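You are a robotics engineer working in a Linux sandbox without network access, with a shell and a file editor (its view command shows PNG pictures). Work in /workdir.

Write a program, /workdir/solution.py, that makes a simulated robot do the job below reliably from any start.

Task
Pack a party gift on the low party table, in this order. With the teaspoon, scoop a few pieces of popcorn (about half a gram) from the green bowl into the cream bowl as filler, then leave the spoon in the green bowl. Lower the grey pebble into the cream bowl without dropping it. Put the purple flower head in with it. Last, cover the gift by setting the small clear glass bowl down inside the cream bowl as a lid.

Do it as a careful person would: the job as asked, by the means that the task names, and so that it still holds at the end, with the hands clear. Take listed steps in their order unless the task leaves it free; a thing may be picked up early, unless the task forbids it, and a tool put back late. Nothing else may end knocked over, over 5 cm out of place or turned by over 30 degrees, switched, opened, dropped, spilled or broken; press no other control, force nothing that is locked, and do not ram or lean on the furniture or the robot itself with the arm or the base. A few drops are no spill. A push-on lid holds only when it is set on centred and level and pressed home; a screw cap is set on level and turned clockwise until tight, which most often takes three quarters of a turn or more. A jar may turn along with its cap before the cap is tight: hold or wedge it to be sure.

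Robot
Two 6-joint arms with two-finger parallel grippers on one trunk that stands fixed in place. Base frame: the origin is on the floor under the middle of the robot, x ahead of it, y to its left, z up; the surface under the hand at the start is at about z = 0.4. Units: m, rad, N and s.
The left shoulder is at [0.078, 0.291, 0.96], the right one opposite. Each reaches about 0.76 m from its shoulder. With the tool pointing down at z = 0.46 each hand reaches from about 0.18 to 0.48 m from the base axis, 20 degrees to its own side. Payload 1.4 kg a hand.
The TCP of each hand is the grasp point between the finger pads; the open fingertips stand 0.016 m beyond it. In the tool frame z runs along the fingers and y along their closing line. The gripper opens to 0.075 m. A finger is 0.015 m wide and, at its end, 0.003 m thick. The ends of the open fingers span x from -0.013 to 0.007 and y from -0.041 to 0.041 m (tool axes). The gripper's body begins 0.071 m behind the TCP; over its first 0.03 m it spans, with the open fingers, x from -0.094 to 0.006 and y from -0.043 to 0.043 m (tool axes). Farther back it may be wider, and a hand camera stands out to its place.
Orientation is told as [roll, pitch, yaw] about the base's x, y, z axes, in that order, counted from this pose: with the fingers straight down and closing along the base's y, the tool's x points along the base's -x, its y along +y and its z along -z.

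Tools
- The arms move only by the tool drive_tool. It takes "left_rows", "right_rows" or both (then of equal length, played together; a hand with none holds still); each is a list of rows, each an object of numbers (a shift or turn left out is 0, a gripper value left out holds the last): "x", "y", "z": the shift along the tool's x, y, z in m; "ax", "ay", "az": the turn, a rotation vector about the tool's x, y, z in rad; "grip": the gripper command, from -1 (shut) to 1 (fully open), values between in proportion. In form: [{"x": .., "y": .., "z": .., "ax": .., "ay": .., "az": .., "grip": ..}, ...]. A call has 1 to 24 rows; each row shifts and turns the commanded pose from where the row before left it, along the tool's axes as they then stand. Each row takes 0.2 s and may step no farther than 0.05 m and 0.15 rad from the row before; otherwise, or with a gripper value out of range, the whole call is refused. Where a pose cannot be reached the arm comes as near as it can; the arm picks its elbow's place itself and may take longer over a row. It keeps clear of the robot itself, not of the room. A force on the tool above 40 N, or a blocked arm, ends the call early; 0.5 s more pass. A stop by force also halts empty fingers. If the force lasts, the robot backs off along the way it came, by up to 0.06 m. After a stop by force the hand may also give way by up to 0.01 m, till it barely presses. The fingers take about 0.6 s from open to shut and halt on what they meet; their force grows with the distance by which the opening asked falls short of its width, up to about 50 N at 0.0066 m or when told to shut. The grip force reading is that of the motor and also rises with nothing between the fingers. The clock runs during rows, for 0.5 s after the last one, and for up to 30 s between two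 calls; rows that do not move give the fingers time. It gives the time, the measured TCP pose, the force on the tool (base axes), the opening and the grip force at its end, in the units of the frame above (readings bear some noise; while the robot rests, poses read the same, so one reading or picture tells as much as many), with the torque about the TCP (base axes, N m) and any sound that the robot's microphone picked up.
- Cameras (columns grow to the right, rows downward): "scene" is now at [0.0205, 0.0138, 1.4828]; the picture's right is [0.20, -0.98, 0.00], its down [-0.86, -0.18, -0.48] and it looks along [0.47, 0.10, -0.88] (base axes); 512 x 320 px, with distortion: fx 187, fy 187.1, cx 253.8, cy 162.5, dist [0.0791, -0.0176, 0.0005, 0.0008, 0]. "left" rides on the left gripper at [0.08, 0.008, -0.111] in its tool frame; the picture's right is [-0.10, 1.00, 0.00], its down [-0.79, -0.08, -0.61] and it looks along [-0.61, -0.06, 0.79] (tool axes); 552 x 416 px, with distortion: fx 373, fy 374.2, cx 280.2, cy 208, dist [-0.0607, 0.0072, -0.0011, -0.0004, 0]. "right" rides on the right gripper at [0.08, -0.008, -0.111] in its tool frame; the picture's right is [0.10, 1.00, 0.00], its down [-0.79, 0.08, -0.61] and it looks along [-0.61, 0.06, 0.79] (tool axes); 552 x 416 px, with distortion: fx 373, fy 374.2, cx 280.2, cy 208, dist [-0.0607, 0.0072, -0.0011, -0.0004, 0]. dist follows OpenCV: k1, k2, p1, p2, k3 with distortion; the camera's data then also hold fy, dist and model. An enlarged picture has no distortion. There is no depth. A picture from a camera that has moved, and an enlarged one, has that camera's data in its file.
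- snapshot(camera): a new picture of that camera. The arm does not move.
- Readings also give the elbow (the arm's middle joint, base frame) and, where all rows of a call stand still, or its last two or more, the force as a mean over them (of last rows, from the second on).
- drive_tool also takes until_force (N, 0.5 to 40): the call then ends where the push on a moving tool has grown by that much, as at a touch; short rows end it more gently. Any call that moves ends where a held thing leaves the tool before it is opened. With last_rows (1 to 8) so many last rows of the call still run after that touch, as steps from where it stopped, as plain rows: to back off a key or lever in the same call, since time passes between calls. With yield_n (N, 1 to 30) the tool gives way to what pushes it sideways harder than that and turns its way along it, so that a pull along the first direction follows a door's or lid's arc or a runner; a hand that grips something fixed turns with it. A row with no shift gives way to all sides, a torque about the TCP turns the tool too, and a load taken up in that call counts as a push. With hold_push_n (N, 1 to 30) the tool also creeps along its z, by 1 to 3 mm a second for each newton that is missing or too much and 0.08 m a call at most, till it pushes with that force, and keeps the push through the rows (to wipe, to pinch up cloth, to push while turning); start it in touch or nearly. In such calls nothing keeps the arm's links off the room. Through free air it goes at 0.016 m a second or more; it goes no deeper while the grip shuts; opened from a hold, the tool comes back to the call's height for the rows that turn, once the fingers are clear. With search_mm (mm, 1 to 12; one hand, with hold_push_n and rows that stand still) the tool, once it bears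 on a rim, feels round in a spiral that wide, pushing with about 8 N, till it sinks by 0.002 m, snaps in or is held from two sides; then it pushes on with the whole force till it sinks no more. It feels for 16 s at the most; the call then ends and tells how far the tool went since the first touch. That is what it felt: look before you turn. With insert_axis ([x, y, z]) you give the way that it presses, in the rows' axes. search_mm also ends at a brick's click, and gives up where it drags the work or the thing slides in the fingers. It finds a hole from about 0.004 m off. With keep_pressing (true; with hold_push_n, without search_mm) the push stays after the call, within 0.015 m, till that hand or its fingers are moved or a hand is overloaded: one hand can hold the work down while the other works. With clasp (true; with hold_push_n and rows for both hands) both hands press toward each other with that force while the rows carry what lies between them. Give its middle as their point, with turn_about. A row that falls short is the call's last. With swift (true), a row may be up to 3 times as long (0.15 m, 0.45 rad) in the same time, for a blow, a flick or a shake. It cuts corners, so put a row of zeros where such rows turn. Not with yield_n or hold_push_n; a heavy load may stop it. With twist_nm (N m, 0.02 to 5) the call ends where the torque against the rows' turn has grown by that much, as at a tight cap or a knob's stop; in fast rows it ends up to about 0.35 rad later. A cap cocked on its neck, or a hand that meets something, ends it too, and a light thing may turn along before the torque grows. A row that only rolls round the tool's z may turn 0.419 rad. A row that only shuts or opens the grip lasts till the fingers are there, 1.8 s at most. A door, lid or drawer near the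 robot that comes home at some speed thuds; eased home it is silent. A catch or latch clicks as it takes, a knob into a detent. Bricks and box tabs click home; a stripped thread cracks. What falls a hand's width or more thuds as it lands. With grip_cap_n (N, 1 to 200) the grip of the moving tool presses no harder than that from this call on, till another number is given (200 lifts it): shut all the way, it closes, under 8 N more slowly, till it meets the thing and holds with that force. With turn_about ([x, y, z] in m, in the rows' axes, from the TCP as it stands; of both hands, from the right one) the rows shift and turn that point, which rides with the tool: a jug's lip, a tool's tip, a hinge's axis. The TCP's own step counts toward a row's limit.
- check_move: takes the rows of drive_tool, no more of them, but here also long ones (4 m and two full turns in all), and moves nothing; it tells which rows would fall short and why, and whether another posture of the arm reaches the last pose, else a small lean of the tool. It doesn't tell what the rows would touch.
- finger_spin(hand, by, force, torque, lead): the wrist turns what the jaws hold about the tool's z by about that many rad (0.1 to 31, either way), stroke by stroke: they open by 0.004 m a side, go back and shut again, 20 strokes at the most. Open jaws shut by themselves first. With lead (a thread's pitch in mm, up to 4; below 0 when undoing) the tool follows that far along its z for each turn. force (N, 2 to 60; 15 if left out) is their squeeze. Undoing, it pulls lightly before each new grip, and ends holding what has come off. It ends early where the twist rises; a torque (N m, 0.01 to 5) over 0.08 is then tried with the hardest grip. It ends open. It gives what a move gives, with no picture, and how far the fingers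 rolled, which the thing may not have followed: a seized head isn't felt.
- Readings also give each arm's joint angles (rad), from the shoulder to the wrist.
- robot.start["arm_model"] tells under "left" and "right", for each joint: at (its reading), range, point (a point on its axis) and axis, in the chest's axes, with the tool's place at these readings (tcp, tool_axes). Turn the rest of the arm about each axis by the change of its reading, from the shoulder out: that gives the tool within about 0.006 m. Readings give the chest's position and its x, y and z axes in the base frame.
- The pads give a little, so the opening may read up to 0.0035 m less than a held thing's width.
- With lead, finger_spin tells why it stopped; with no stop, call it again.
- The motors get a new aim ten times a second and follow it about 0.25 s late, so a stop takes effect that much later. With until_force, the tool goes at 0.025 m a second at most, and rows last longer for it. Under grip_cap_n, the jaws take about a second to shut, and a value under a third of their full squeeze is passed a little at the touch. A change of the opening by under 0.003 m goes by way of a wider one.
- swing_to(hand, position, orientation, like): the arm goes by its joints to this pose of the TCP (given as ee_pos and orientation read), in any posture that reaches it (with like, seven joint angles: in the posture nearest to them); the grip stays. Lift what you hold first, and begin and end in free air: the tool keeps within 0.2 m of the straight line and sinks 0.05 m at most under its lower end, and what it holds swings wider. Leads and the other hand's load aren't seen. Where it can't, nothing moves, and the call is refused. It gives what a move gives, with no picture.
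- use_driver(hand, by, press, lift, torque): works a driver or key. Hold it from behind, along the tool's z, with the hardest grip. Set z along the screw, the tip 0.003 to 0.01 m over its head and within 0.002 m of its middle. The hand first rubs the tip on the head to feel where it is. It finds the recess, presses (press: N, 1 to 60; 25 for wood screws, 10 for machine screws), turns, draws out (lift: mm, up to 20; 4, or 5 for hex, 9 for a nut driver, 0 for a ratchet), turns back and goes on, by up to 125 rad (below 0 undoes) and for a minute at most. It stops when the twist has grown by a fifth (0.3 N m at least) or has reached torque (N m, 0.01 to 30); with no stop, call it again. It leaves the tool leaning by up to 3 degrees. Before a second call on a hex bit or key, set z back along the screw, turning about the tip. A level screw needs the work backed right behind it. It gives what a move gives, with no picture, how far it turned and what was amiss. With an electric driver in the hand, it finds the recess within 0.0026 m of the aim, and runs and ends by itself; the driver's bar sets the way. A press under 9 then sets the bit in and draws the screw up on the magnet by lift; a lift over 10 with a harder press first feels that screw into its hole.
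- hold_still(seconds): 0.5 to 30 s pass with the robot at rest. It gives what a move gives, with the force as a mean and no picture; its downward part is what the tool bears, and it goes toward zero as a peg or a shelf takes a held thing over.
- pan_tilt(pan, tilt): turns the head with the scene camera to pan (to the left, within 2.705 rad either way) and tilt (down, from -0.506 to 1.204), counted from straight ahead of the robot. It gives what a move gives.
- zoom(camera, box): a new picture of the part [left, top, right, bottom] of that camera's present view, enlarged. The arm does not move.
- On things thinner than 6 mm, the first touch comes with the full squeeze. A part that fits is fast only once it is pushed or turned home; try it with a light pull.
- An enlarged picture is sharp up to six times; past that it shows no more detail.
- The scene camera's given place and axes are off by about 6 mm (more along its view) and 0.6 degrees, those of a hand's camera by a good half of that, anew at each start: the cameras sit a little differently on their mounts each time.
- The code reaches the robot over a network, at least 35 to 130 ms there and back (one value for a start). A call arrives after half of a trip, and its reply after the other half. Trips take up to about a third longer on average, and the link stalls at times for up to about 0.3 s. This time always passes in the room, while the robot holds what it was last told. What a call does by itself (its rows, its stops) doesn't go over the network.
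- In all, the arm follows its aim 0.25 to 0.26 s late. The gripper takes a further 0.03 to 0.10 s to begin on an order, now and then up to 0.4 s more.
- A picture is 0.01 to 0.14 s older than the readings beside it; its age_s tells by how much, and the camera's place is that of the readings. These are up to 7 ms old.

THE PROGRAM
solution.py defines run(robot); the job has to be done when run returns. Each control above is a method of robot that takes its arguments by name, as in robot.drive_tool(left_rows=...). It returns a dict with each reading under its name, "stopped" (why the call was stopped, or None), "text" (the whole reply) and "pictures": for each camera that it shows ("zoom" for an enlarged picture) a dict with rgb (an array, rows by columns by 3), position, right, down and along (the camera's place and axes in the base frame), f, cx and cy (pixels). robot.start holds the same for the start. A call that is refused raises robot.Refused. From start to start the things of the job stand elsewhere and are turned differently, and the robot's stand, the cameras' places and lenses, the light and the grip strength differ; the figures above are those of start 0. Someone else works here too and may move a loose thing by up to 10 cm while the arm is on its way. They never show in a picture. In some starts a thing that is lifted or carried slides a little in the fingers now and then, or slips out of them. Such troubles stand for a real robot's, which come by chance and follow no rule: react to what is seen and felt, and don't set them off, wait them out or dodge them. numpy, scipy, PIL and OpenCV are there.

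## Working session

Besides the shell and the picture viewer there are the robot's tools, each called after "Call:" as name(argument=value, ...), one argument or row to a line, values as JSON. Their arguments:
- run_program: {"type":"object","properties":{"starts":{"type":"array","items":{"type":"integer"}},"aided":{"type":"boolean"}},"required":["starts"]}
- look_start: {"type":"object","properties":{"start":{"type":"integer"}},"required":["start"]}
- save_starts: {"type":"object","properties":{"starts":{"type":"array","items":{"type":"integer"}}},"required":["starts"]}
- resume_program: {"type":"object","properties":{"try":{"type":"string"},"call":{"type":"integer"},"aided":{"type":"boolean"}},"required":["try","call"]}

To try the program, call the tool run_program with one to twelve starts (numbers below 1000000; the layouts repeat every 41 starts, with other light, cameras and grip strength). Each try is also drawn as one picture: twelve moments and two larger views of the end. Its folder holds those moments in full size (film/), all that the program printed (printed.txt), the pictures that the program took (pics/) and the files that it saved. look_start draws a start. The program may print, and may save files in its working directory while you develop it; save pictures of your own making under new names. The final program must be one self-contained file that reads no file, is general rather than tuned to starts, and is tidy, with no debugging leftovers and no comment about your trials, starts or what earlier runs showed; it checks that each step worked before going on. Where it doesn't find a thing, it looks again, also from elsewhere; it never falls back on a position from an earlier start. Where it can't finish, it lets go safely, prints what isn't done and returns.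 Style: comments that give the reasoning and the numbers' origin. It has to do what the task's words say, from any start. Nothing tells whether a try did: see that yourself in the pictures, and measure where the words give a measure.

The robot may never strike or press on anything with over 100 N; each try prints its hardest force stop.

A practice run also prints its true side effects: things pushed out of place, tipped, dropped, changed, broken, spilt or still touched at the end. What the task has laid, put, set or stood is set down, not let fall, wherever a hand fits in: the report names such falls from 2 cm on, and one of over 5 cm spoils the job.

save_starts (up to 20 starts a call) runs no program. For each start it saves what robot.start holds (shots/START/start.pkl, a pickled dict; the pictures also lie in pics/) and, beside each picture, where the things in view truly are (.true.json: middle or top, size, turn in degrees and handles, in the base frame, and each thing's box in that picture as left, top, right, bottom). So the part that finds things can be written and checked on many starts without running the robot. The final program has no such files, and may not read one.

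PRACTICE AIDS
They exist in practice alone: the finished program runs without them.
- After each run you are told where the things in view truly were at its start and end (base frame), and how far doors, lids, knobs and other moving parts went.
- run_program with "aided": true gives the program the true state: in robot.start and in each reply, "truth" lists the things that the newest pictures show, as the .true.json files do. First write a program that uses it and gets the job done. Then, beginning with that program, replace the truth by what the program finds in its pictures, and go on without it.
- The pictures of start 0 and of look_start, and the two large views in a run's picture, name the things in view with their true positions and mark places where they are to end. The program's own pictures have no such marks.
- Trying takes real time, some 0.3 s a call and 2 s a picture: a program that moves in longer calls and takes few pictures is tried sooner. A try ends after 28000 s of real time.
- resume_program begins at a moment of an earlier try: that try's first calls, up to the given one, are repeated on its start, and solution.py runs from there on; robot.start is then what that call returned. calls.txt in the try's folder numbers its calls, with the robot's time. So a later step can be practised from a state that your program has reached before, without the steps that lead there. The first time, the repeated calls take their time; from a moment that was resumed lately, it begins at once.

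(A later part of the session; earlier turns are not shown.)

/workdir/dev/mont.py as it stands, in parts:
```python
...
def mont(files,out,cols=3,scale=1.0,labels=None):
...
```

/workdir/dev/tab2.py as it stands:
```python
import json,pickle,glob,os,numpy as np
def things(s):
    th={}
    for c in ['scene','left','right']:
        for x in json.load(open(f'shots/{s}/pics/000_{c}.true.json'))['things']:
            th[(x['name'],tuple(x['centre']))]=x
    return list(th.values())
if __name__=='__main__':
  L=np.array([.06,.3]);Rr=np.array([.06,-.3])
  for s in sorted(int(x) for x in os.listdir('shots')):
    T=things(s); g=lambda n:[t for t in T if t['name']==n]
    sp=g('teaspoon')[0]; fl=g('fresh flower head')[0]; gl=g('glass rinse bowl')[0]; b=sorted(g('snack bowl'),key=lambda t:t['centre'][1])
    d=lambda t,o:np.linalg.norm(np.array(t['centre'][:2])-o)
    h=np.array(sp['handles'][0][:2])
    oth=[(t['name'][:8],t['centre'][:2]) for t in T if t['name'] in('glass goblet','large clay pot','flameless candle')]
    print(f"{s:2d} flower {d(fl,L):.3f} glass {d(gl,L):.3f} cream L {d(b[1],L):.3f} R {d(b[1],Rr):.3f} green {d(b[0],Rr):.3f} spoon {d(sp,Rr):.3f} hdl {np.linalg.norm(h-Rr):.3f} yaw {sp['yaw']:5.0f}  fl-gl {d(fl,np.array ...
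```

View /tmp/m.png

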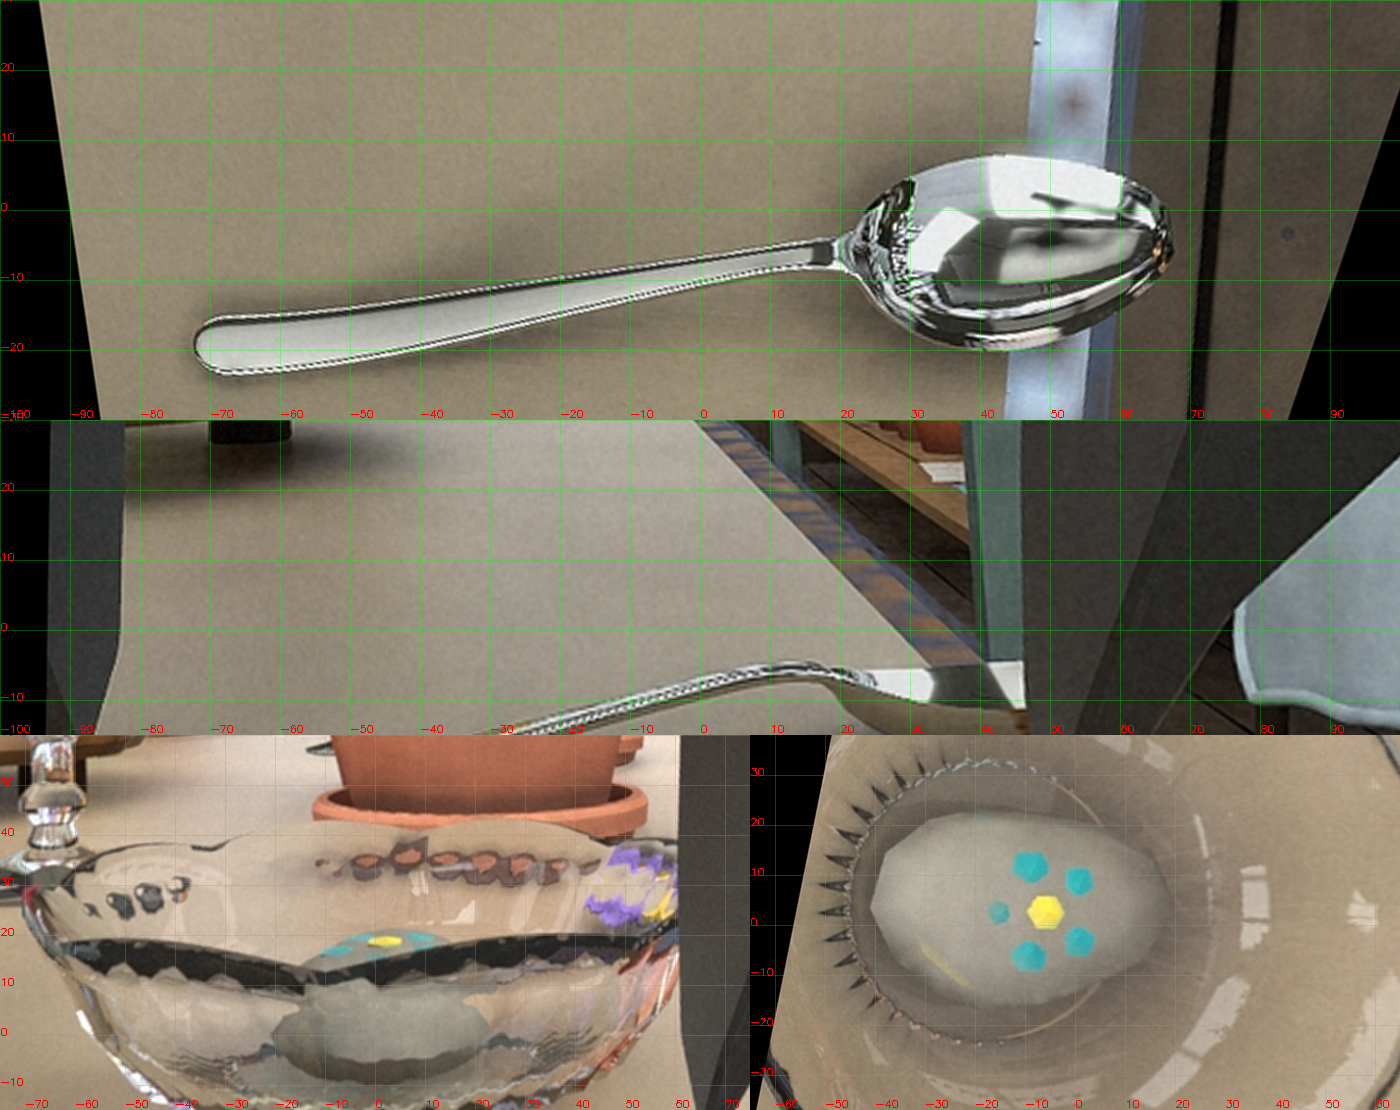

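```bash
cd /workdir && ls -la . dev runs && cat dev/base0.py dev/base1.py
```

```text
.:
total 40
drwxr-xr-x  7 agent agent 4096 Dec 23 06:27 .
drwxr-xr-x 22 root  root  4096 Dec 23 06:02 ..
drwxr-xr-x  2 agent agent 4096 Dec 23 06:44 dev
drwxr-xr-x  2 agent agent 4096 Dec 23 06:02 pics
drwxr-xr-x  8 agent agent 4096 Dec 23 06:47 runs
drwxr-xr-x 42 agent agent 4096 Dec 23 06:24 shots
-rw-r--r--  1 agent agent 9437 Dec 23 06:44 solution.py
drwxr-xr-x  3 agent agent 4096 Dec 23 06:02 start0

dev:
total 60
drwxr-xr-x 2 agent agent 4096 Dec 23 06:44 .
drwxr-xr-x 7 agent agent 4096 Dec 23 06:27 ..
-rw-r--r-- 1 agent agent 4620 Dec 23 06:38 ba.py
-rw-r--r-- 1 agent agent 1914 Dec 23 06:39 ba2.py
-rw-r--r-- 1 agent agent 4552 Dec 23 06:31 base0.py
-rw-r--r-- 1 agent agent 2065 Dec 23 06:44 base1.py
-rw-r--r-- 1 agent agent 1596 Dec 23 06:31 exp1.py
-rw-r--r-- 1 agent agent 2820 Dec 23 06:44 exp2.py
-rw-r--r-- 1 agent agent  840 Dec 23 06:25 kin.py
-rw-r--r-- 1 agent agent  850 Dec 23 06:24 mont.py
-rw-r--r-- 1 agent agent 2165 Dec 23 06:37 pnp0.py
-rw-r--r-- 1 agent agent  749 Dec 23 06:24 tab.py
-rw-r--r-- 1 agent agent 1170 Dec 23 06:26 tab2.py

runs:
total 32
drwxr-xr-x 8 agent agent 4096 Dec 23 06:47 .
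drwxr-xr-x 7 agent agent 4096 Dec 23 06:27 ..
drwxr-xr-x 3 agent agent 4096 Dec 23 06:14 002_start1
drwxr-xr-x 4 agent agent 4096 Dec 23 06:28 004_start0
drwxr-xr-x 4 agent agent 4096 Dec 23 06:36 005_start0
drwxr-xr-x 4 agent agent 4096 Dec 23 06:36 005_start2
drwxr-xr-x 4 agent agent 4096 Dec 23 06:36 005_start5
drwxr-xr-x 4 agent agent 4096 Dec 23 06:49 006_start13
import time, pickle, numpy as np
from scipy.spatial.transform import Rotation as Rot
DOWN=np.diag([-1.,1.,-1.])
def rv(v): return Rot.from_rotvec(np.asarray(v,float)).as_matrix()
def lg(R): return Rot.from_matrix(R).as_rotvec()
def Rx(a): return rv([a,0,0])
def Ry(a): return rv([0,a,0])
def Rz(a): return rv([0,0,a])
def ori(r,side): return Rot.from_euler('xyz',r[side+'_orientation']).as_matrix()@DOWN
def tool(az,lean,spin=0.): return Rz(az)@Ry(-lean)@Rz(spin)@DOWN
class Kin:
    def __init__(s,start,side):
        m=start['arm_model'][side]
        C=np.array(start['chest axes']).T; c=np.array(start['chest position'])
        at=np.array(m['at']); s.rng=np.array(m['range'])
        pt=np.array(m['point'])@C.T+c; ax=np.array(m['axis'])@C.T
        s.ref=np.array([0,np.pi/2,0,np.pi/2,0,np.pi/2,0])
        R=np.eye(3);t=np.zeros(3);P=[];A=[]
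        for i in range(7):
            P.append(R@pt[i]+t);A.append(R@ax[i])
            if i==2: continue
            Ri=rv(ax[i]/np.linalg.norm(ax[i])*(s.ref[i]-at[i])); t=t+R@(pt[i]-Ri@pt[i]); R=R@Ri
        s.P=np.array(P);s.A=np.round(A); s.tcp=R@(C@np.array(m['tcp'])+c)+t
        s.W=np.array([s.P[6,0],s.P[0,1],s.P[5,2]])
    def fk(s,q):
        R=np.eye(3);t=np.zeros(3)
        for i in (0,1,3,4,5,6):
            Ri=rv(s.A[i]*(q[i]-s.ref[i])); t=t+R@(s.P[i]-Ri@s.P[i]); R=R@Ri
        return R@s.tcp+t,R@DOWN
    def ik(s,p,R):
        M=R@DOWN; W=p+M@(s.W-s.tcp)
        az=np.arctan2(W[1]-s.P[0,1],W[0]-s.P[0,0]); N=Rz(-az)@M
        b=np.arcsin(-N[1,2]);a4=np.arctan2(N[0,2],N[2,2]);c=np.arctan2(N[1,0],N[1,1])
        w=Rz(-az)@(W-s.P[0])+s.P[0]-Ry(a4)@(s.W-s.P[4])-s.P[1]
        u=s.P[3]-s.P[1];f=s.P[4]-s.P[3]
        l1=np.hypot(u[0],u[2]);l2=np.hypot(f[0],f[2]);d=np.hypot(w[0],w[2])
        cb=(d*d-l1*l1-l2*l2)/(2*l1*l2)
        if abs(cb)>1: return None
        bend=np.arccos(cb); a2=np.arctan2(-w[2],w[0])-np.arctan2(l2*np.sin(bend),l1+l2*cb)
        a3=a2+bend-np.arctan2(-f[2],f[0])
        return s.ref+np.array([az*s.A[0,2],a2,0,a3-a2,a4-a3,b*s.A[5,0],c*s.A[6,2]])
    def margin(s,p,R):
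        q=s.ik(p,R)
        if q is None: return -1
        m=np.minimum(q-s.rng[:,0],s.rng[:,1]-q); m[2]=9
        return m.min()
class Bot:
    def __init__(s,robot):
        s.robot=robot; s.r=robot.start; s.log=[]
        s.kin={h:Kin(robot.start,h) for h in('left','right')}
        s.cmd={h:s.meas(h) for h in s.kin}
    def meas(s,h): return np.array(s.r[h+'_ee_pos']),ori(s.r,h)
    def rows(s,h,p,R,n):
        p0,R0=s.cmd[h]; w=lg(R0.T@R)/n; out=[]; Rk=R0
        for k in range(n):
            d=Rk.T@(p-p0)/n; Rk=Rk@rv(w)
            out.append(dict(zip(('x','y','z','ax','ay','az'),map(float,[*d,*w]))))
        return out
    def go(s,step=0.03,turn=0.12,grip=None,kw={},**T):
        n=1
        for h,(p,R) in T.items():
            n=max(n,int(np.ceil(np.linalg.norm(p-s.cmd[h][0])/step)),int(np.ceil(np.linalg.norm(lg(s.cmd[h][1].T@R))/turn)))
        rows={h:s.rows(h,np.array(p),R,n) for h,(p,R) in T.items()}
        if grip is not None:
            for h in rows: rows[h][0]['grip']=grip
        for i in range(0,n,24):
            s.r=s.robot.drive_tool(**{h+'_rows':r[i:i+24] for h,r in rows.items()},**kw)
            if s.r['stopped']: print('STOP',s.r['stopped']); break
        for h,(p,R) in T.items():
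            s.cmd[h]=(np.array(p),R); pm,Rm=s.meas(h)
            print(h[0],'t',s.r['time_s'],'cmd',np.round(p,4),'err mm',np.round((pm-p)*1000,1),'deg',np.round(np.degrees(lg(Rm@R.T)),1),'F',s.r[h+'_ft_force'],'w',s.r[h+'_grip_width'])
        s.log.append(('go',{k:v for k,v in s.r.items() if k not in('text','pictures')},dict(s.cmd)))
    def snap(s,cam,tag=''):
        r=s.robot.snapshot(camera=cam); s.log.append(('snap',cam,tag,r['pictures'][cam],{k:v for k,v in s.r.items() if k not in('text','pictures')},r.get('truth'))); return r['pictures'][cam]
    def zoom(s,cam,box,tag=''):
        r=s.robot.zoom(camera=cam,box=[float(b) for b in box]); s.log.append(('zoom',cam,tag,r['pictures']['zoom'],{k:v for k,v in s.r.items() if k not in('text','pictures')},r.get('truth'))); return r['pictures']['zoom']
    def save(s): pickle.dump((s.robot.start,s.log),open('log.pkl','wb'))
def proj(pic,P):
    d=np.array(P)-pic['position']; x=d@pic['right']/(d@pic['along']); y=d@pic['down']/(d@pic['along'])
    k=pic.get('dist',np.zeros(5)); r2=x*x+y*y; s=1+k[0]*r2+k[1]*r2*r2
    return pic['cx']+pic['f']*x*s, pic['cy']+pic.get('fy',pic['f'])*y*s
def find(truth,name): return sorted([t for t in truth if t['name']==name],key=lambda t:t['centre'][1])
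LOG=open('log.txt','w')
def say(*a): print(*a,file=LOG,flush=True)
np.set_printoptions(precision=4,suppress=True,linewidth=200)
class Bot2(Bot):
    def __init__(s,robot):
        super().__init__(robot)
        s.lag={h:np.array([[.005,.012,0,.004,.004,.006,.006]]*2)*[[-1],[1]] for h in s.kin}
    def q(s,h): return np.array(s.r[h+'_joint angles'])
    def mv(s,h,p,R,step=0.03,turn=0.12,grip=None,kw={},comp=True,learn=True):
        k=s.kin[h]; q0=s.q(h); p0,R0=k.fk(q0); p=np.array(p,float)
        n=max(1,int(np.ceil(np.linalg.norm(p-p0)/step)),int(np.ceil(np.linalg.norm(lg(R0.T@R))/turn)))
        off=k.ik(*s.cmd[h])-q0; rows=[]; pc,Rc=s.cmd[h]; qp=q0; lo,hi=s.lag[h]
        for i in range(1,n+1):
            q=k.ik(p0+(p-p0)*i/n,R0@rv(lg(R0.T@R)*i/n)); dq=q-qp; qp=q
            if comp: off=np.where(dq>.0015,hi,np.where(dq<-.0015,lo,off-dq if n==1 else off))
            else: off=off*0
            pn,Rn=k.fk(q+off)
            rows.append(dict(zip(('x','y','z','ax','ay','az'),map(float,[*(Rc.T@(pn-pc)),*lg(Rc.T@Rn)])))); pc,Rc=pn,Rn
        if grip is not None: rows[0]['grip']=grip
        for i in range(0,n,24):
            s.r=s.robot.drive_tool(**{h+'_rows':rows[i:i+24]},**kw)
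            if s.r['stopped']: say('STOP',s.r['stopped'],s.r['text'][:300]); break
        s.cmd[h]=(pc,Rc); qm=s.q(h); obs=q+off-qm
        if learn and not s.r['stopped']:
            moved=abs(qm-q0)>.003
            s.lag[h][1]=np.where(moved&(dq>.0015),.4*hi+.6*obs,hi); s.lag[h][0]=np.where(moved&(dq<-.0015),.4*lo+.6*obs,lo)
        pm,Rm=s.meas(h)
        say(h[0],'t',s.r['time_s'],'n',n,'to',p,'err',np.round((pm-p)*1000,1),'deg',np.round(np.degrees(lg(Rm@R.T)),1),'F',s.r[h+'_ft_force'],'obs',np.round(obs*1e3).astype(int))
        s.log.append(('go',{k:v for k,v in s.r.items() if k not in('text','pictures')},dict(s.cmd)))
    def zoom_at(s,cam,P,half,tag=''):
        pic=s.snap(cam,tag); u,v=proj(pic,P); H,W=pic['rgb'].shape[:2]; hv=half*H/W
        u=np.clip(u,half,W-half);v=np.clip(v,hv,H-hv); return s.zoom(cam,[u-half,v-hv,u+half,v+hv],tag)
```

```bash
cd /workdir && cat dev/ba.py && cat dev/exp2.py && cat dev/tab.py | head -40 && cat dev/mont.py
```

```text
import sys,json; sys.path.insert(0,'dev')
from base0 import *; import cv2
from scipy.optimize import least_squares
from scipy.ndimage import map_coordinates
np.set_printoptions(precision=1,suppress=True,linewidth=170)
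class View:
    def __init__(s,pic):
        rgb=pic['rgb']; s.f=pic['f']; s.c=np.array([pic['cx'],pic['cy']])
        if 'dist' in pic:
            K=np.array([[pic['f'],0,pic['cx']],[0,pic['fy'],pic['cy']],[0,0,1]]); K2=K.copy(); K2[1,1]=s.f
            rgb=cv2.undistort(rgb,K,np.array(pic['dist']),None,K2)
        s.rgb=rgb; s.p=np.array(pic['position']); s.R=Rot.from_matrix(np.array([pic['right'],pic['down'],pic['along']]).T).as_matrix()
        L=np.log(cv2.GaussianBlur(rgb.astype(np.float32),(0,0),0.7)+4)
        s.a=L[...,2]-L[...,0]; s.l=L[...,1]
        ok=s.l>np.percentile(s.l,45); h,e=np.histogram(s.a[ok],100,(-1,.3)); s.a0=e[h.argmax()]+.006; s.l0=np.median(s.l[ok&(abs(s.a-s.a0)<.03)])
    def px(s,P,p=None,R=None):
        d=(P-(s.p if p is None else p))@(s.R if R is None else R); return d[...,:2]/d[...,2:]*s.f+s.c
A=np.linspace(0,2*np.pi,120,endpoint=False); N=np.c_[np.cos(A),np.sin(A)]
ZS=np.array([0.001,.01,.02,.03,.04,.05,.057])
SH0=np.r_[.028,.042,.052,.059,.065,.069,.071,.069,np.zeros(10)]
def bowl(t,sh):
    m=1+(sh[8]*np.cos(2*A)+sh[9]*np.sin(2*A)+sh[10]*np.cos(3*A)+sh[11]*np.sin(3*A)+sh[16]*np.cos(A)+sh[17]*np.sin(A))/.07
    dz=sh[12]*np.cos(A)+sh[13]*np.sin(A)+sh[14]*np.cos(2*A)+sh[15]*np.sin(2*A)
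    P=np.concatenate([np.c_[N*(r*m)[:,None],z+dz*z/.06] for r,z in zip(sh[:8],np.r_[ZS,.0595])])
    return P@Rz(np.radians(t['yaw'])).T+[t['centre'][0],t['centre'][1],.4]
def edges(v,U,W):
    i=(U@N.T).argmax(0); q=U[i]; ts=np.arange(-W-4,W+4.1,.5)
    S=q[:,None]+ts[None,:,None]*N[:,None]
    a=map_coordinates(v.a,[S[...,1],S[...,0]],order=1,cval=np.nan)-v.a0; l=map_coordinates(v.l,[S[...,1],S[...,0]],order=1,cval=np.nan)-v.l0
    g=a[:,5:-11]-a[:,11:-5]; ok=(abs(a[:,16:])<.09)&(l[:,:-16]>-.45)&(a[:,:-16]>.1)&(l[:,16:]>-.8)
    g=np.nan_to_num(g)*ok; j=g.argmax(1); k=np.arange(len(j))
    w=np.maximum(g-.6*g.max(1,keepdims=True),0)*(abs(np.arange(g.shape[1])-j[:,None])<5); t=(w*ts[8:-8]).sum(1)/(w.sum(1)+1e-9)
    good=g[k,j]>.05
    return good,(q*N).sum(1)+t,q+t[:,None]*N
def pose(v,x,o): R=rv(x[:3]); return o+R@(v.p-o)+x[3:],R@v.R
def fit(v,o,bowls,x=None):
    Ws=(30,15,8,4,3) if x is None else (4,3); x=np.zeros(6) if x is None else x
    for W in Ws:
        E=[edges(v,v.px(B,*pose(v,x,o)),W) for B in bowls]
        def res(x):
            return np.concatenate([((v.px(B,*pose(v,x,o))@N[e[0]].T).max(0)-e[1][e[0]]) for B,e in zip(bowls,E)]+[x[:3]/.05,x[3:]/.015])
        f=least_squares(res,x,loss='cauchy',f_scale=max(.5,W/8),x_scale=.01); x=f.x
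    return x,E,f
if __name__=='__main__':
    D=[]
    for run in('005_start0','005_start2','005_start5'):
        st,log=pickle.load(open(f'runs/{run}/log.pkl','rb')); T=find(st['truth'],'snack bowl')
        for l in log:
            if (l[0]=='snap' and l[1]!='scene') or (l[0]=='zoom' and len([d for d in D if d['run']==run])<2):
                v=View(l[3]); o=np.array(l[4][l[1]+'_ee_pos']) if l[1]!='scene' else v.p
                D.append(dict(run=run,cam=l[1],v=v,o=o,T=T,r=l[4],tag=l[2],x=None))
    sh=SH0.copy()
    for it in range(3):
        for d in D:
            d['x'],d['E'],f=fit(d['v'],d['o'],[bowl(t,sh) for t in d['T']],d['x']); d['rms']=np.median(abs(f.fun))*1.5; d['n']=[e[0].sum() for e in d['E']]
            d['cov']=np.linalg.inv(f.jac.T@f.jac)
        G=[d for d in D if min(d['n'])>25 and d['rms']<1.6]
        H=np.eye(18)/.003**2; g=H@(SH0-sh)
        for d in G:
            def res(z):
                return np.concatenate([((d['v'].px(bowl(t,z[6:]),*pose(d['v'],z[:6],d['o']))@N[e[0]].T).max(0)-e[1][e[0]]) for t,e in zip(d['T'],d['E'])]+[z[:3]/.05,z[3:6]/.015])
            z=np.r_[d['x'],sh]; r=res(z); J=np.array([(res(z+np.eye(24)[i]*1e-4)-r)/1e-4 for i in range(24)]).T
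            w=1/(1+r**2); Hh=J.T@(J*w[:,None]); gg=-J.T@(r*w); K=Hh[6:,:6]@np.linalg.inv(Hh[:6,:6])
            H+=Hh[6:,6:]-K@Hh[:6,6:]; g+=gg[6:]-K@gg[:6]
        sh=sh+np.linalg.solve(H,g); print(len(G),np.median([d['rms'] for d in G]),sh*1e3)
    for d in D: d['x'],d['E'],f=fit(d['v'],d['o'],[bowl(t,sh) for t in d['T']],d['x']); d['rms']=np.median(abs(f.fun))*1.5; d['cov']=np.linalg.inv(f.jac.T@f.jac)
    pickle.dump((sh,[{k:v for k,v in d.items() if k not in('v','E')} for d in D]),open('/tmp/ba.pkl','wb'))
    for d in D[:46]: print(d['cam'][0],d['tag'][:1],np.degrees(d['x'][:3]),d['x'][3:]*1e3,'%.2f'%d['rms'],*d['n'],np.degrees(np.sqrt(np.diag(d['cov']))[:3]))
def run(robot):
    b=Bot2(robot); T=robot.start['truth']; rad=np.radians
    green,cream=[np.array(t['centre']) for t in find(T,'snack bowl')]; glass=np.array(find(T,'glass rinse bowl')[0]['centre'])
    sp=np.array(find(T,'teaspoon')[0]['centre']); fl=np.array(find(T,'fresh flower head')[0]['centre'])
    b.r=robot.pan_tilt(pan=0.0,tilt=1.15)
    # side view of a gripper
    b.mv('left',[.33,.3,.72],tool(0,0)); b.mv('right',[.36,-.3,.72],tool(0,0))
    b.mv('right',[.40,-.15,.80],Rx(rad(70))@DOWN); b.zoom_at('scene',b.meas('right')[0]-b.meas('right')[1]@[0,0,.09],70,'grip')
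    b.mv('right',[.36,-.35,.62],tool(0,0))
    b.mv('right',[.46,-.32,.55],tool(0,rad(-5)) if 0 else tool(0,rad(5))); b.zoom_at('right',sp,130,'spoon top')
    b.mv('right',[.36,-.30,.55],tool(0,rad(35))); b.mv('right',[.36,-.30,.435],tool(0,rad(38))); b.mv('right',[.36,-.30,.435],tool(0,rad(38))); b.zoom_at('right',sp,140,'spoon side')
    b.mv('right',[.36,-.27,.435],tool(0,rad(10)),grip=-1)
    for z in (.43,.426,.422,.418,.414,.410,.406,.402): b.mv('right',[.36,-.27,z],tool(0,rad(10)),learn=False)
    b.mv('right',[.36,-.27,.45],tool(0,rad(10)))
    say('until force'); b.mv('right',[.36,-.27,.39],tool(0,rad(10)),step=.005,kw={'until_force':4}); say(b.meas('right')[0])
    b.r=robot.hold_still(seconds=1); say(b.meas('right')[0],b.r['right_ft_force'])
    b.cmd['right']=b.meas('right'); b.mv('right',[.36,-.27,.46],tool(0,rad(10)),comp=False,learn=False); b.mv('right',[.36,-.27,.44],tool(0,rad(10)),comp=False,learn=False)
    b.mv('right',[.36,-.27,.6],tool(0,rad(10)),grip=1); b.snap('right','open')
    for g in (.2,-.4,-1):
        b.r=robot.drive_tool(right_rows=[{'grip':g}]); b.snap('right','g'); say(g,b.r['time_s'],b.r['right_grip_width'],b.r['right_gripper_force'])
    # left
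    b.mv('left',[.32,.25,.55],tool(-.1,rad(35))); b.mv('left',[.32,.25,.45],tool(-.1,rad(38))); b.mv('left',[.32,.25,.45],tool(-.1,rad(38))); b.zoom_at('left',glass,140,'glass side')
    b.mv('left',[.33,.25,.52],tool(-.1,rad(10))); b.mv('left',[.43,.24,.52],tool(-.1,rad(5))); b.zoom_at('left',glass,170,'glass top')
    b.mv('left',[.46,.34,.52],tool(0,rad(38))); b.mv('left',[.46,.34,.44],tool(0,rad(38))); b.zoom_at('left',fl,90,'flower side')
    b.mv('left',[.46,.34,.52],tool(0,rad(42)))
    k=b.kin['left']
    for q4 in (.60,.66,.70):
        q=np.array([.02,2.059,0,q4,-.41,np.pi/2,0]); b.mv('left',*k.fk(q),comp=False,learn=False); say(b.q('left'),b.meas('left')[0])
    for q2 in (2.08,2.10,2.059):
        q=np.array([.02,q2,0,.66,-.41,np.pi/2,0]); b.mv('left',*k.fk(q),comp=False,learn=False); say(b.q('left'),b.meas('left')[0],b.r['text'][:100])
    b.snap('left','far')
    b.mv('left',[.46,.34,.55],tool(0,rad(30)),comp=False,learn=False); b.mv('left',[.46,.34,.53],tool(0,rad(30)),comp=False,learn=False)
    b.save()
import json,pickle,glob,os,numpy as np
for s in sorted(int(x) for x in os.listdir('shots')):
    th={}
    for c in ['scene','left','right']:
        t=json.load(open(f'shots/{s}/pics/000_{c}.true.json'))['things']
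        for x in t:
            th[(x['name'],tuple(x['centre']))]=x
    st=pickle.load(open(f'shots/{s}/start.pkl','rb'))
    out=[]
    for (n,c),x in th.items():
        if n in('teaspoon','snack bowl','painted pebble','fresh flower head','glass rinse bowl'):
            out.append(f"{n.split()[-1][:5] if n!='glass rinse bowl' else 'glass'} {c[0]:.3f},{c[1]:.3f},{c[2]:.3f} y{x['yaw']:.0f}")
    print(s,' | '.join(out))
    print('     ',sorted(set(n for n,c in th)), st['left_ee_pos'],st['right_ee_pos'], st['chest position'])
import sys,cv2,numpy as np
def mont(files,out,cols=3,scale=1.0,labels=None):
    ims=[cv2.imread(f) if isinstance(f,str) else f for f in files]
    ims=[cv2.resize(i,None,fx=scale,fy=scale,interpolation=cv2.INTER_CUBIC if scale>1 else cv2.INTER_AREA) for i in ims]
    h=max(i.shape[0] for i in ims);w=max(i.shape[1] for i in ims)
    rows=(len(ims)+cols-1)//cols
    M=np.zeros((rows*h,cols*w,3),np.uint8)
    for k,i in enumerate(ims):
        i=i.copy()
        lab=labels[k] if labels else (files[k].split('/')[-1] if isinstance(files[k],str) else str(k))
        cv2.putText(i,lab,(3,14),0,0.45,(0,0,0),3);cv2.putText(i,lab,(3,14),0,0.45,(0,255,255),1)
        M[k//cols*h:k//cols*h+i.shape[0],k%cols*w:k%cols*w+i.shape[1]]=i
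    cv2.imwrite(out,M)
if __name__=='__main__':
    mont(sys.argv[4:],sys.argv[1],int(sys.argv[2]),float(sys.argv[3]))
```

View /workdir/start0/pics/000_scene.png

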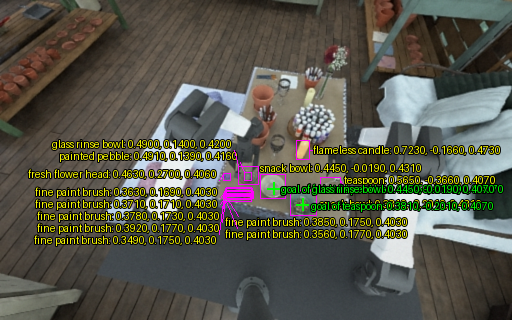

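```bash
cd /workdir && cat > /tmp/v1.py <<'E'
import pickle,sys,cv2; sys.path.insert(0,'dev')
from mont import mont
st,log=pickle.load(open('runs/006_start13/log.pkl','rb'))
ims=[];lab=[]
for l in log:
    if l[0]=='zoom' or (l[0]=='snap' and l[2] in('open','g')):
        ims.append(l[3]['rgb'][...,::-1].copy()); lab.append(l[2])
print(lab)
mont(ims[:9],'/tmp/m.png',3,1.0,lab[:9])
print(st['truth'][0])
E
python3 /tmp/v1.py; python3 dev/tab2.py | head -60
```

```text
['grip', 'spoon top', 'spoon side', 'open', 'g', 'g', 'g', 'glass side', 'glass top', 'flower side']
{'name': 'teaspoon', 'centre': [0.472, -0.313, 0.407], 'size': [0.14, 0.029, 0.014], 'yaw': -79.0, 'tilt': 0, 'foot_top_z': [0.4, 0.414], 'handles': [[0.468, -0.294, 0.407]]}
 0 flower 0.404 glass 0.459 cream L 0.500 R 0.477 green 0.336 spoon 0.509 hdl 0.497 yaw   -56  fl-gl 0.133 sp-gr 0.247 [('flameles', [0.233, -0.306])]
 1 flower 0.559 glass 0.459 cream L 0.451 R 0.425 green 0.372 spoon 0.352 hdl 0.353 yaw  -110  fl-gl 0.145 sp-gr 0.198 [('glass go', [0.198, -0.141]), ('flameles', [0.233, -0.306])]
 2 flower 0.492 glass 0.444 cream L 0.474 R 0.511 green 0.443 spoon 0.432 hdl 0.413 yaw    -6  fl-gl 0.143 sp-gr 0.139 [('glass go', [0.198, -0.141]), ('large cl', [0.277, 0.003])]
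 3 flower 0.496 glass 0.444 cream L 0.474 R 0.511 green 0.387 spoon 0.460 hdl 0.479 yaw   179  fl-gl 0.127 sp-gr 0.196 [('flameles', [0.233, -0.306]), ('glass go', [0.198, -0.141])]
 4 flower 0.560 glass 0.444 cream L 0.474 R 0.511 green 0.408 spoon 0.355 hdl 0.366 yaw  -133  fl-gl 0.116 sp-gr 0.194 [('flameles', [0.233, -0.306]), ('glass go', [0.198, -0.141])]
 5 flower 0.489 glass 0.396 cream L 0.434 R 0.474 green 0.327 spoon 0.350 hdl 0.369 yaw   168  fl-gl 0.153 sp-gr 0.180 [('glass go', [0.198, -0.141]), ('flameles', [0.233, -0.306]), ('large cl', [0.277, 0.003])]
 6 flower 0.524 glass 0.412 cream L 0.452 R 0.433 green 0.351 spoon 0.308 hdl 0.323 yaw   125  fl-gl 0.125 sp-gr 0.195 [('flameles', [0.233, -0.306])]
 7 flower 0.397 glass 0.444 cream L 0.410 R 0.451 green 0.436 spoon 0.350 hdl 0.359 yaw   104  fl-gl 0.140 sp-gr 0.227 [('glass go', [0.198, -0.141]), ('large cl', [0.277, 0.003]), ('flameles', [0.233, -0.306])]
 8 flower 0.535 glass 0.444 cream L 0.474 R 0.511 green 0.400 spoon 0.446 hdl 0.436 yaw    51  fl-gl 0.117 sp-gr 0.192 [('glass go', [0.198, -0.141])]
 9 flower 0.557 glass 0.459 cream L 0.504 R 0.480 green 0.365 spoon 0.511 hdl 0.514 yaw  -105  fl-gl 0.126 sp-gr 0.250 [('flameles', [0.233, -0.306]), ('glass go', [0.198, -0.141])]
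10 flower 0.553 glass 0.444 cream L 0.474 R 0.511 green 0.408 spoon 0.467 hdl 0.456 yaw    57  fl-gl 0.121 sp-gr 0.183 [('glass go', [0.198, -0.141]), ('flameles', [0.233, -0.306])]
11 flower 0.423 glass 0.444 cream L 0.451 R 0.489 green 0.394 spoon 0.486 hdl 0.483 yaw   -78  fl-gl 0.137 sp-gr 0.168 [('glass go', [0.198, -0.141]), ('large cl', [0.277, 0.003])]
12 flower 0.560 glass 0.444 cream L 0.419 R 0.467 green 0.430 spoon 0.422 hdl 0.421 yaw   -94  fl-gl 0.119 sp-gr 0.203 [('glass go', [0.198, -0.141]), ('flameles', [0.233, -0.306])]
13 flower 0.492 glass 0.385 cream L 0.372 R 0.489 green 0.336 spoon 0.412 hdl 0.408 yaw   -79  fl-gl 0.131 sp-gr 0.256 [('glass go', [0.198, -0.141]), ('large cl', [0.277, 0.003]), ('flameles', [0.233, -0.306])]
14 flower 0.554 glass 0.459 cream L 0.521 R 0.497 green 0.371 spoon 0.419 hdl 0.429 yaw   106  fl-gl 0.124 sp-gr 0.200 [('glass go', [0.198, -0.141]), ('flameles', [0.233, -0.306])]
15 flower 0.489 glass 0.484 cream L 0.492 R 0.581 green 0.441 spoon 0.557 hdl 0.575 yaw   174  fl-gl 0.128 sp-gr 0.210 [('glass go', [0.198, -0.141]), ('large cl', [0.277, 0.003])]
16 flower 0.475 glass 0.459 cream L 0.517 R 0.495 green 0.402 spoon 0.493 hdl 0.510 yaw   148  fl-gl 0.113 sp-gr 0.191 [('glass go', [0.198, -0.141])]
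17 flower 0.457 glass 0.459 cream L 0.504 R 0.480 green 0.374 spoon 0.409 hdl 0.389 yaw   -23  fl-gl 0.115 sp-gr 0.227 [('glass go', [0.198, -0.141]), ('flameles', [0.233, -0.306])]
18 flower 0.539 glass 0.434 cream L 0.417 R 0.512 green 0.442 spoon 0.527 hdl 0.509 yaw    23  fl-gl 0.165 sp-gr 0.218 [('glass go', [0.198, -0.141])]
19 flower 0.438 glass 0.412 cream L 0.438 R 0.417 green 0.283 spoon 0.382 hdl 0.393 yaw  -140  fl-gl 0.149 sp-gr 0.256 [('flameles', [0.233, -0.306]), ('glass go', [0.198, -0.141])]
20 flower 0.544 glass 0.459 cream L 0.496 R 0.475 green 0.421 spoon 0.349 hdl 0.368 yaw   175  fl-gl 0.139 sp-gr 0.223 [('flameles', [0.233, -0.306]), ('glass go', [0.198, -0.141])]
21 flower 0.484 glass 0.396 cream L 0.385 R 0.428 green 0.393 spoon 0.264 hdl 0.271 yaw   102  fl-gl 0.152 sp-gr 0.213 [('flameles', [0.233, -0.306]), ('glass go', [0.198, -0.141])]
22 flower 0.504 glass 0.444 cream L 0.482 R 0.521 green 0.416 spoon 0.305 hdl 0.289 yaw   -31  fl-gl 0.141 sp-gr 0.162 [('flameles', [0.233, -0.306]), ('glass go', [0.198, -0.141])]
23 flower 0.444 glass 0.412 cream L 0.428 R 0.390 green 0.351 spoon 0.430 hdl 0.438 yaw   109  fl-gl 0.148 sp-gr 0.196 [('glass go', [0.198, -0.141]), ('flameles', [0.233, -0.306])]
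24 flower 0.552 glass 0.434 cream L 0.448 R 0.545 green 0.408 spoon 0.454 hdl 0.473 yaw   177  fl-gl 0.121 sp-gr 0.190 [('glass go', [0.198, -0.141]), ('large cl', [0.277, 0.003])]
25 flower 0.354 glass 0.412 cream L 0.467 R 0.440 green 0.337 spoon 0.446 hdl 0.436 yaw    48  fl-gl 0.133 sp-gr 0.216 [('glass go', [0.198, -0.141]), ('large cl', [0.277, 0.003]), ('flameles', [0.233, -0.306])]
26 flower 0.408 glass 0.385 cream L 0.421 R 0.532 green 0.353 spoon 0.258 hdl 0.239 yaw    -9  fl-gl 0.121 sp-gr 0.210 [('glass go', [0.198, -0.141]), ('large cl', [0.277, 0.003]), ('flameles', [0.233, -0.306])]
27 flower 0.556 glass 0.444 cream L 0.404 R 0.458 green 0.379 spoon 0.523 hdl 0.529 yaw  -108  fl-gl 0.137 sp-gr 0.249 [('glass go', [0.198, -0.141]), ('flameles', [0.233, -0.306])]
28 flower 0.498 glass 0.385 cream L 0.416 R 0.514 green 0.359 spoon 0.303 hdl 0.322 yaw  -176  fl-gl 0.127 sp-gr 0.219 [('flameles', [0.233, -0.306])]
29 flower 0.498 glass 0.396 cream L 0.422 R 0.467 green 0.359 spoon 0.480 hdl 0.481 yaw    92  fl-gl 0.117 sp-gr 0.199 [('flameles', [0.233, -0.306])]
30 flower 0.484 glass 0.484 cream L 0.492 R 0.581 green 0.427 spoon 0.504 hdl 0.503 yaw   -77  fl-gl 0.105 sp-gr 0.191 [('glass go', [0.198, -0.141]), ('large cl', [0.277, 0.003])]
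31 flower 0.444 glass 0.444 cream L 0.474 R 0.511 green 0.422 spoon 0.315 hdl 0.307 yaw   -73  fl-gl 0.126 sp-gr 0.220 [('flameles', [0.233, -0.306]), ('glass go', [0.198, -0.141])]
32 flower 0.553 glass 0.444 cream L 0.452 R 0.501 green 0.416 spoon 0.349 hdl 0.336 yaw    37  fl-gl 0.137 sp-gr 0.212 [('flameles', [0.233, -0.306]), ('glass go', [0.198, -0.141])]
33 flower 0.455 glass 0.492 cream L 0.516 R 0.550 green 0.466 spoon 0.473 hdl 0.456 yaw    21  fl-gl 0.108 sp-gr 0.201 []
34 flower 0.541 glass 0.444 cream L 0.474 R 0.511 green 0.386 spoon 0.523 hdl 0.504 yaw    -5  fl-gl 0.155 sp-gr 0.249 []
35 flower 0.530 glass 0.444 cream L 0.485 R 0.530 green 0.414 spoon 0.347 hdl 0.366 yaw   153  fl-gl 0.153 sp-gr 0.245 [('glass go', [0.198, -0.141]), ('flameles', [0.233, -0.306])]
36 flower 0.438 glass 0.396 cream L 0.405 R 0.464 green 0.363 spoon 0.457 hdl 0.453 yaw    80  fl-gl 0.141 sp-gr 0.179 [('glass go', [0.198, -0.141]), ('large cl', [0.277, 0.003])]
37 flower 0.445 glass 0.459 cream L 0.504 R 0.480 green 0.398 spoon 0.528 hdl 0.535 yaw  -118  fl-gl 0.122 sp-gr 0.233 [('glass go', [0.198, -0.141]), ('flameles', [0.233, -0.306])]
38 flower 0.463 glass 0.492 cream L 0.505 R 0.552 green 0.419 spoon 0.405 hdl 0.412 yaw  -110  fl-gl 0.134 sp-gr 0.167 [('glass go', [0.198, -0.141]), ('large cl', [0.277, 0.003])]
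39 flower 0.447 glass 0.444 cream L 0.474 R 0.511 green 0.410 spoon 0.412 hdl 0.431 yaw  -174  fl-gl 0.114 sp-gr 0.179 [('glass go', [0.198, -0.141])]
```

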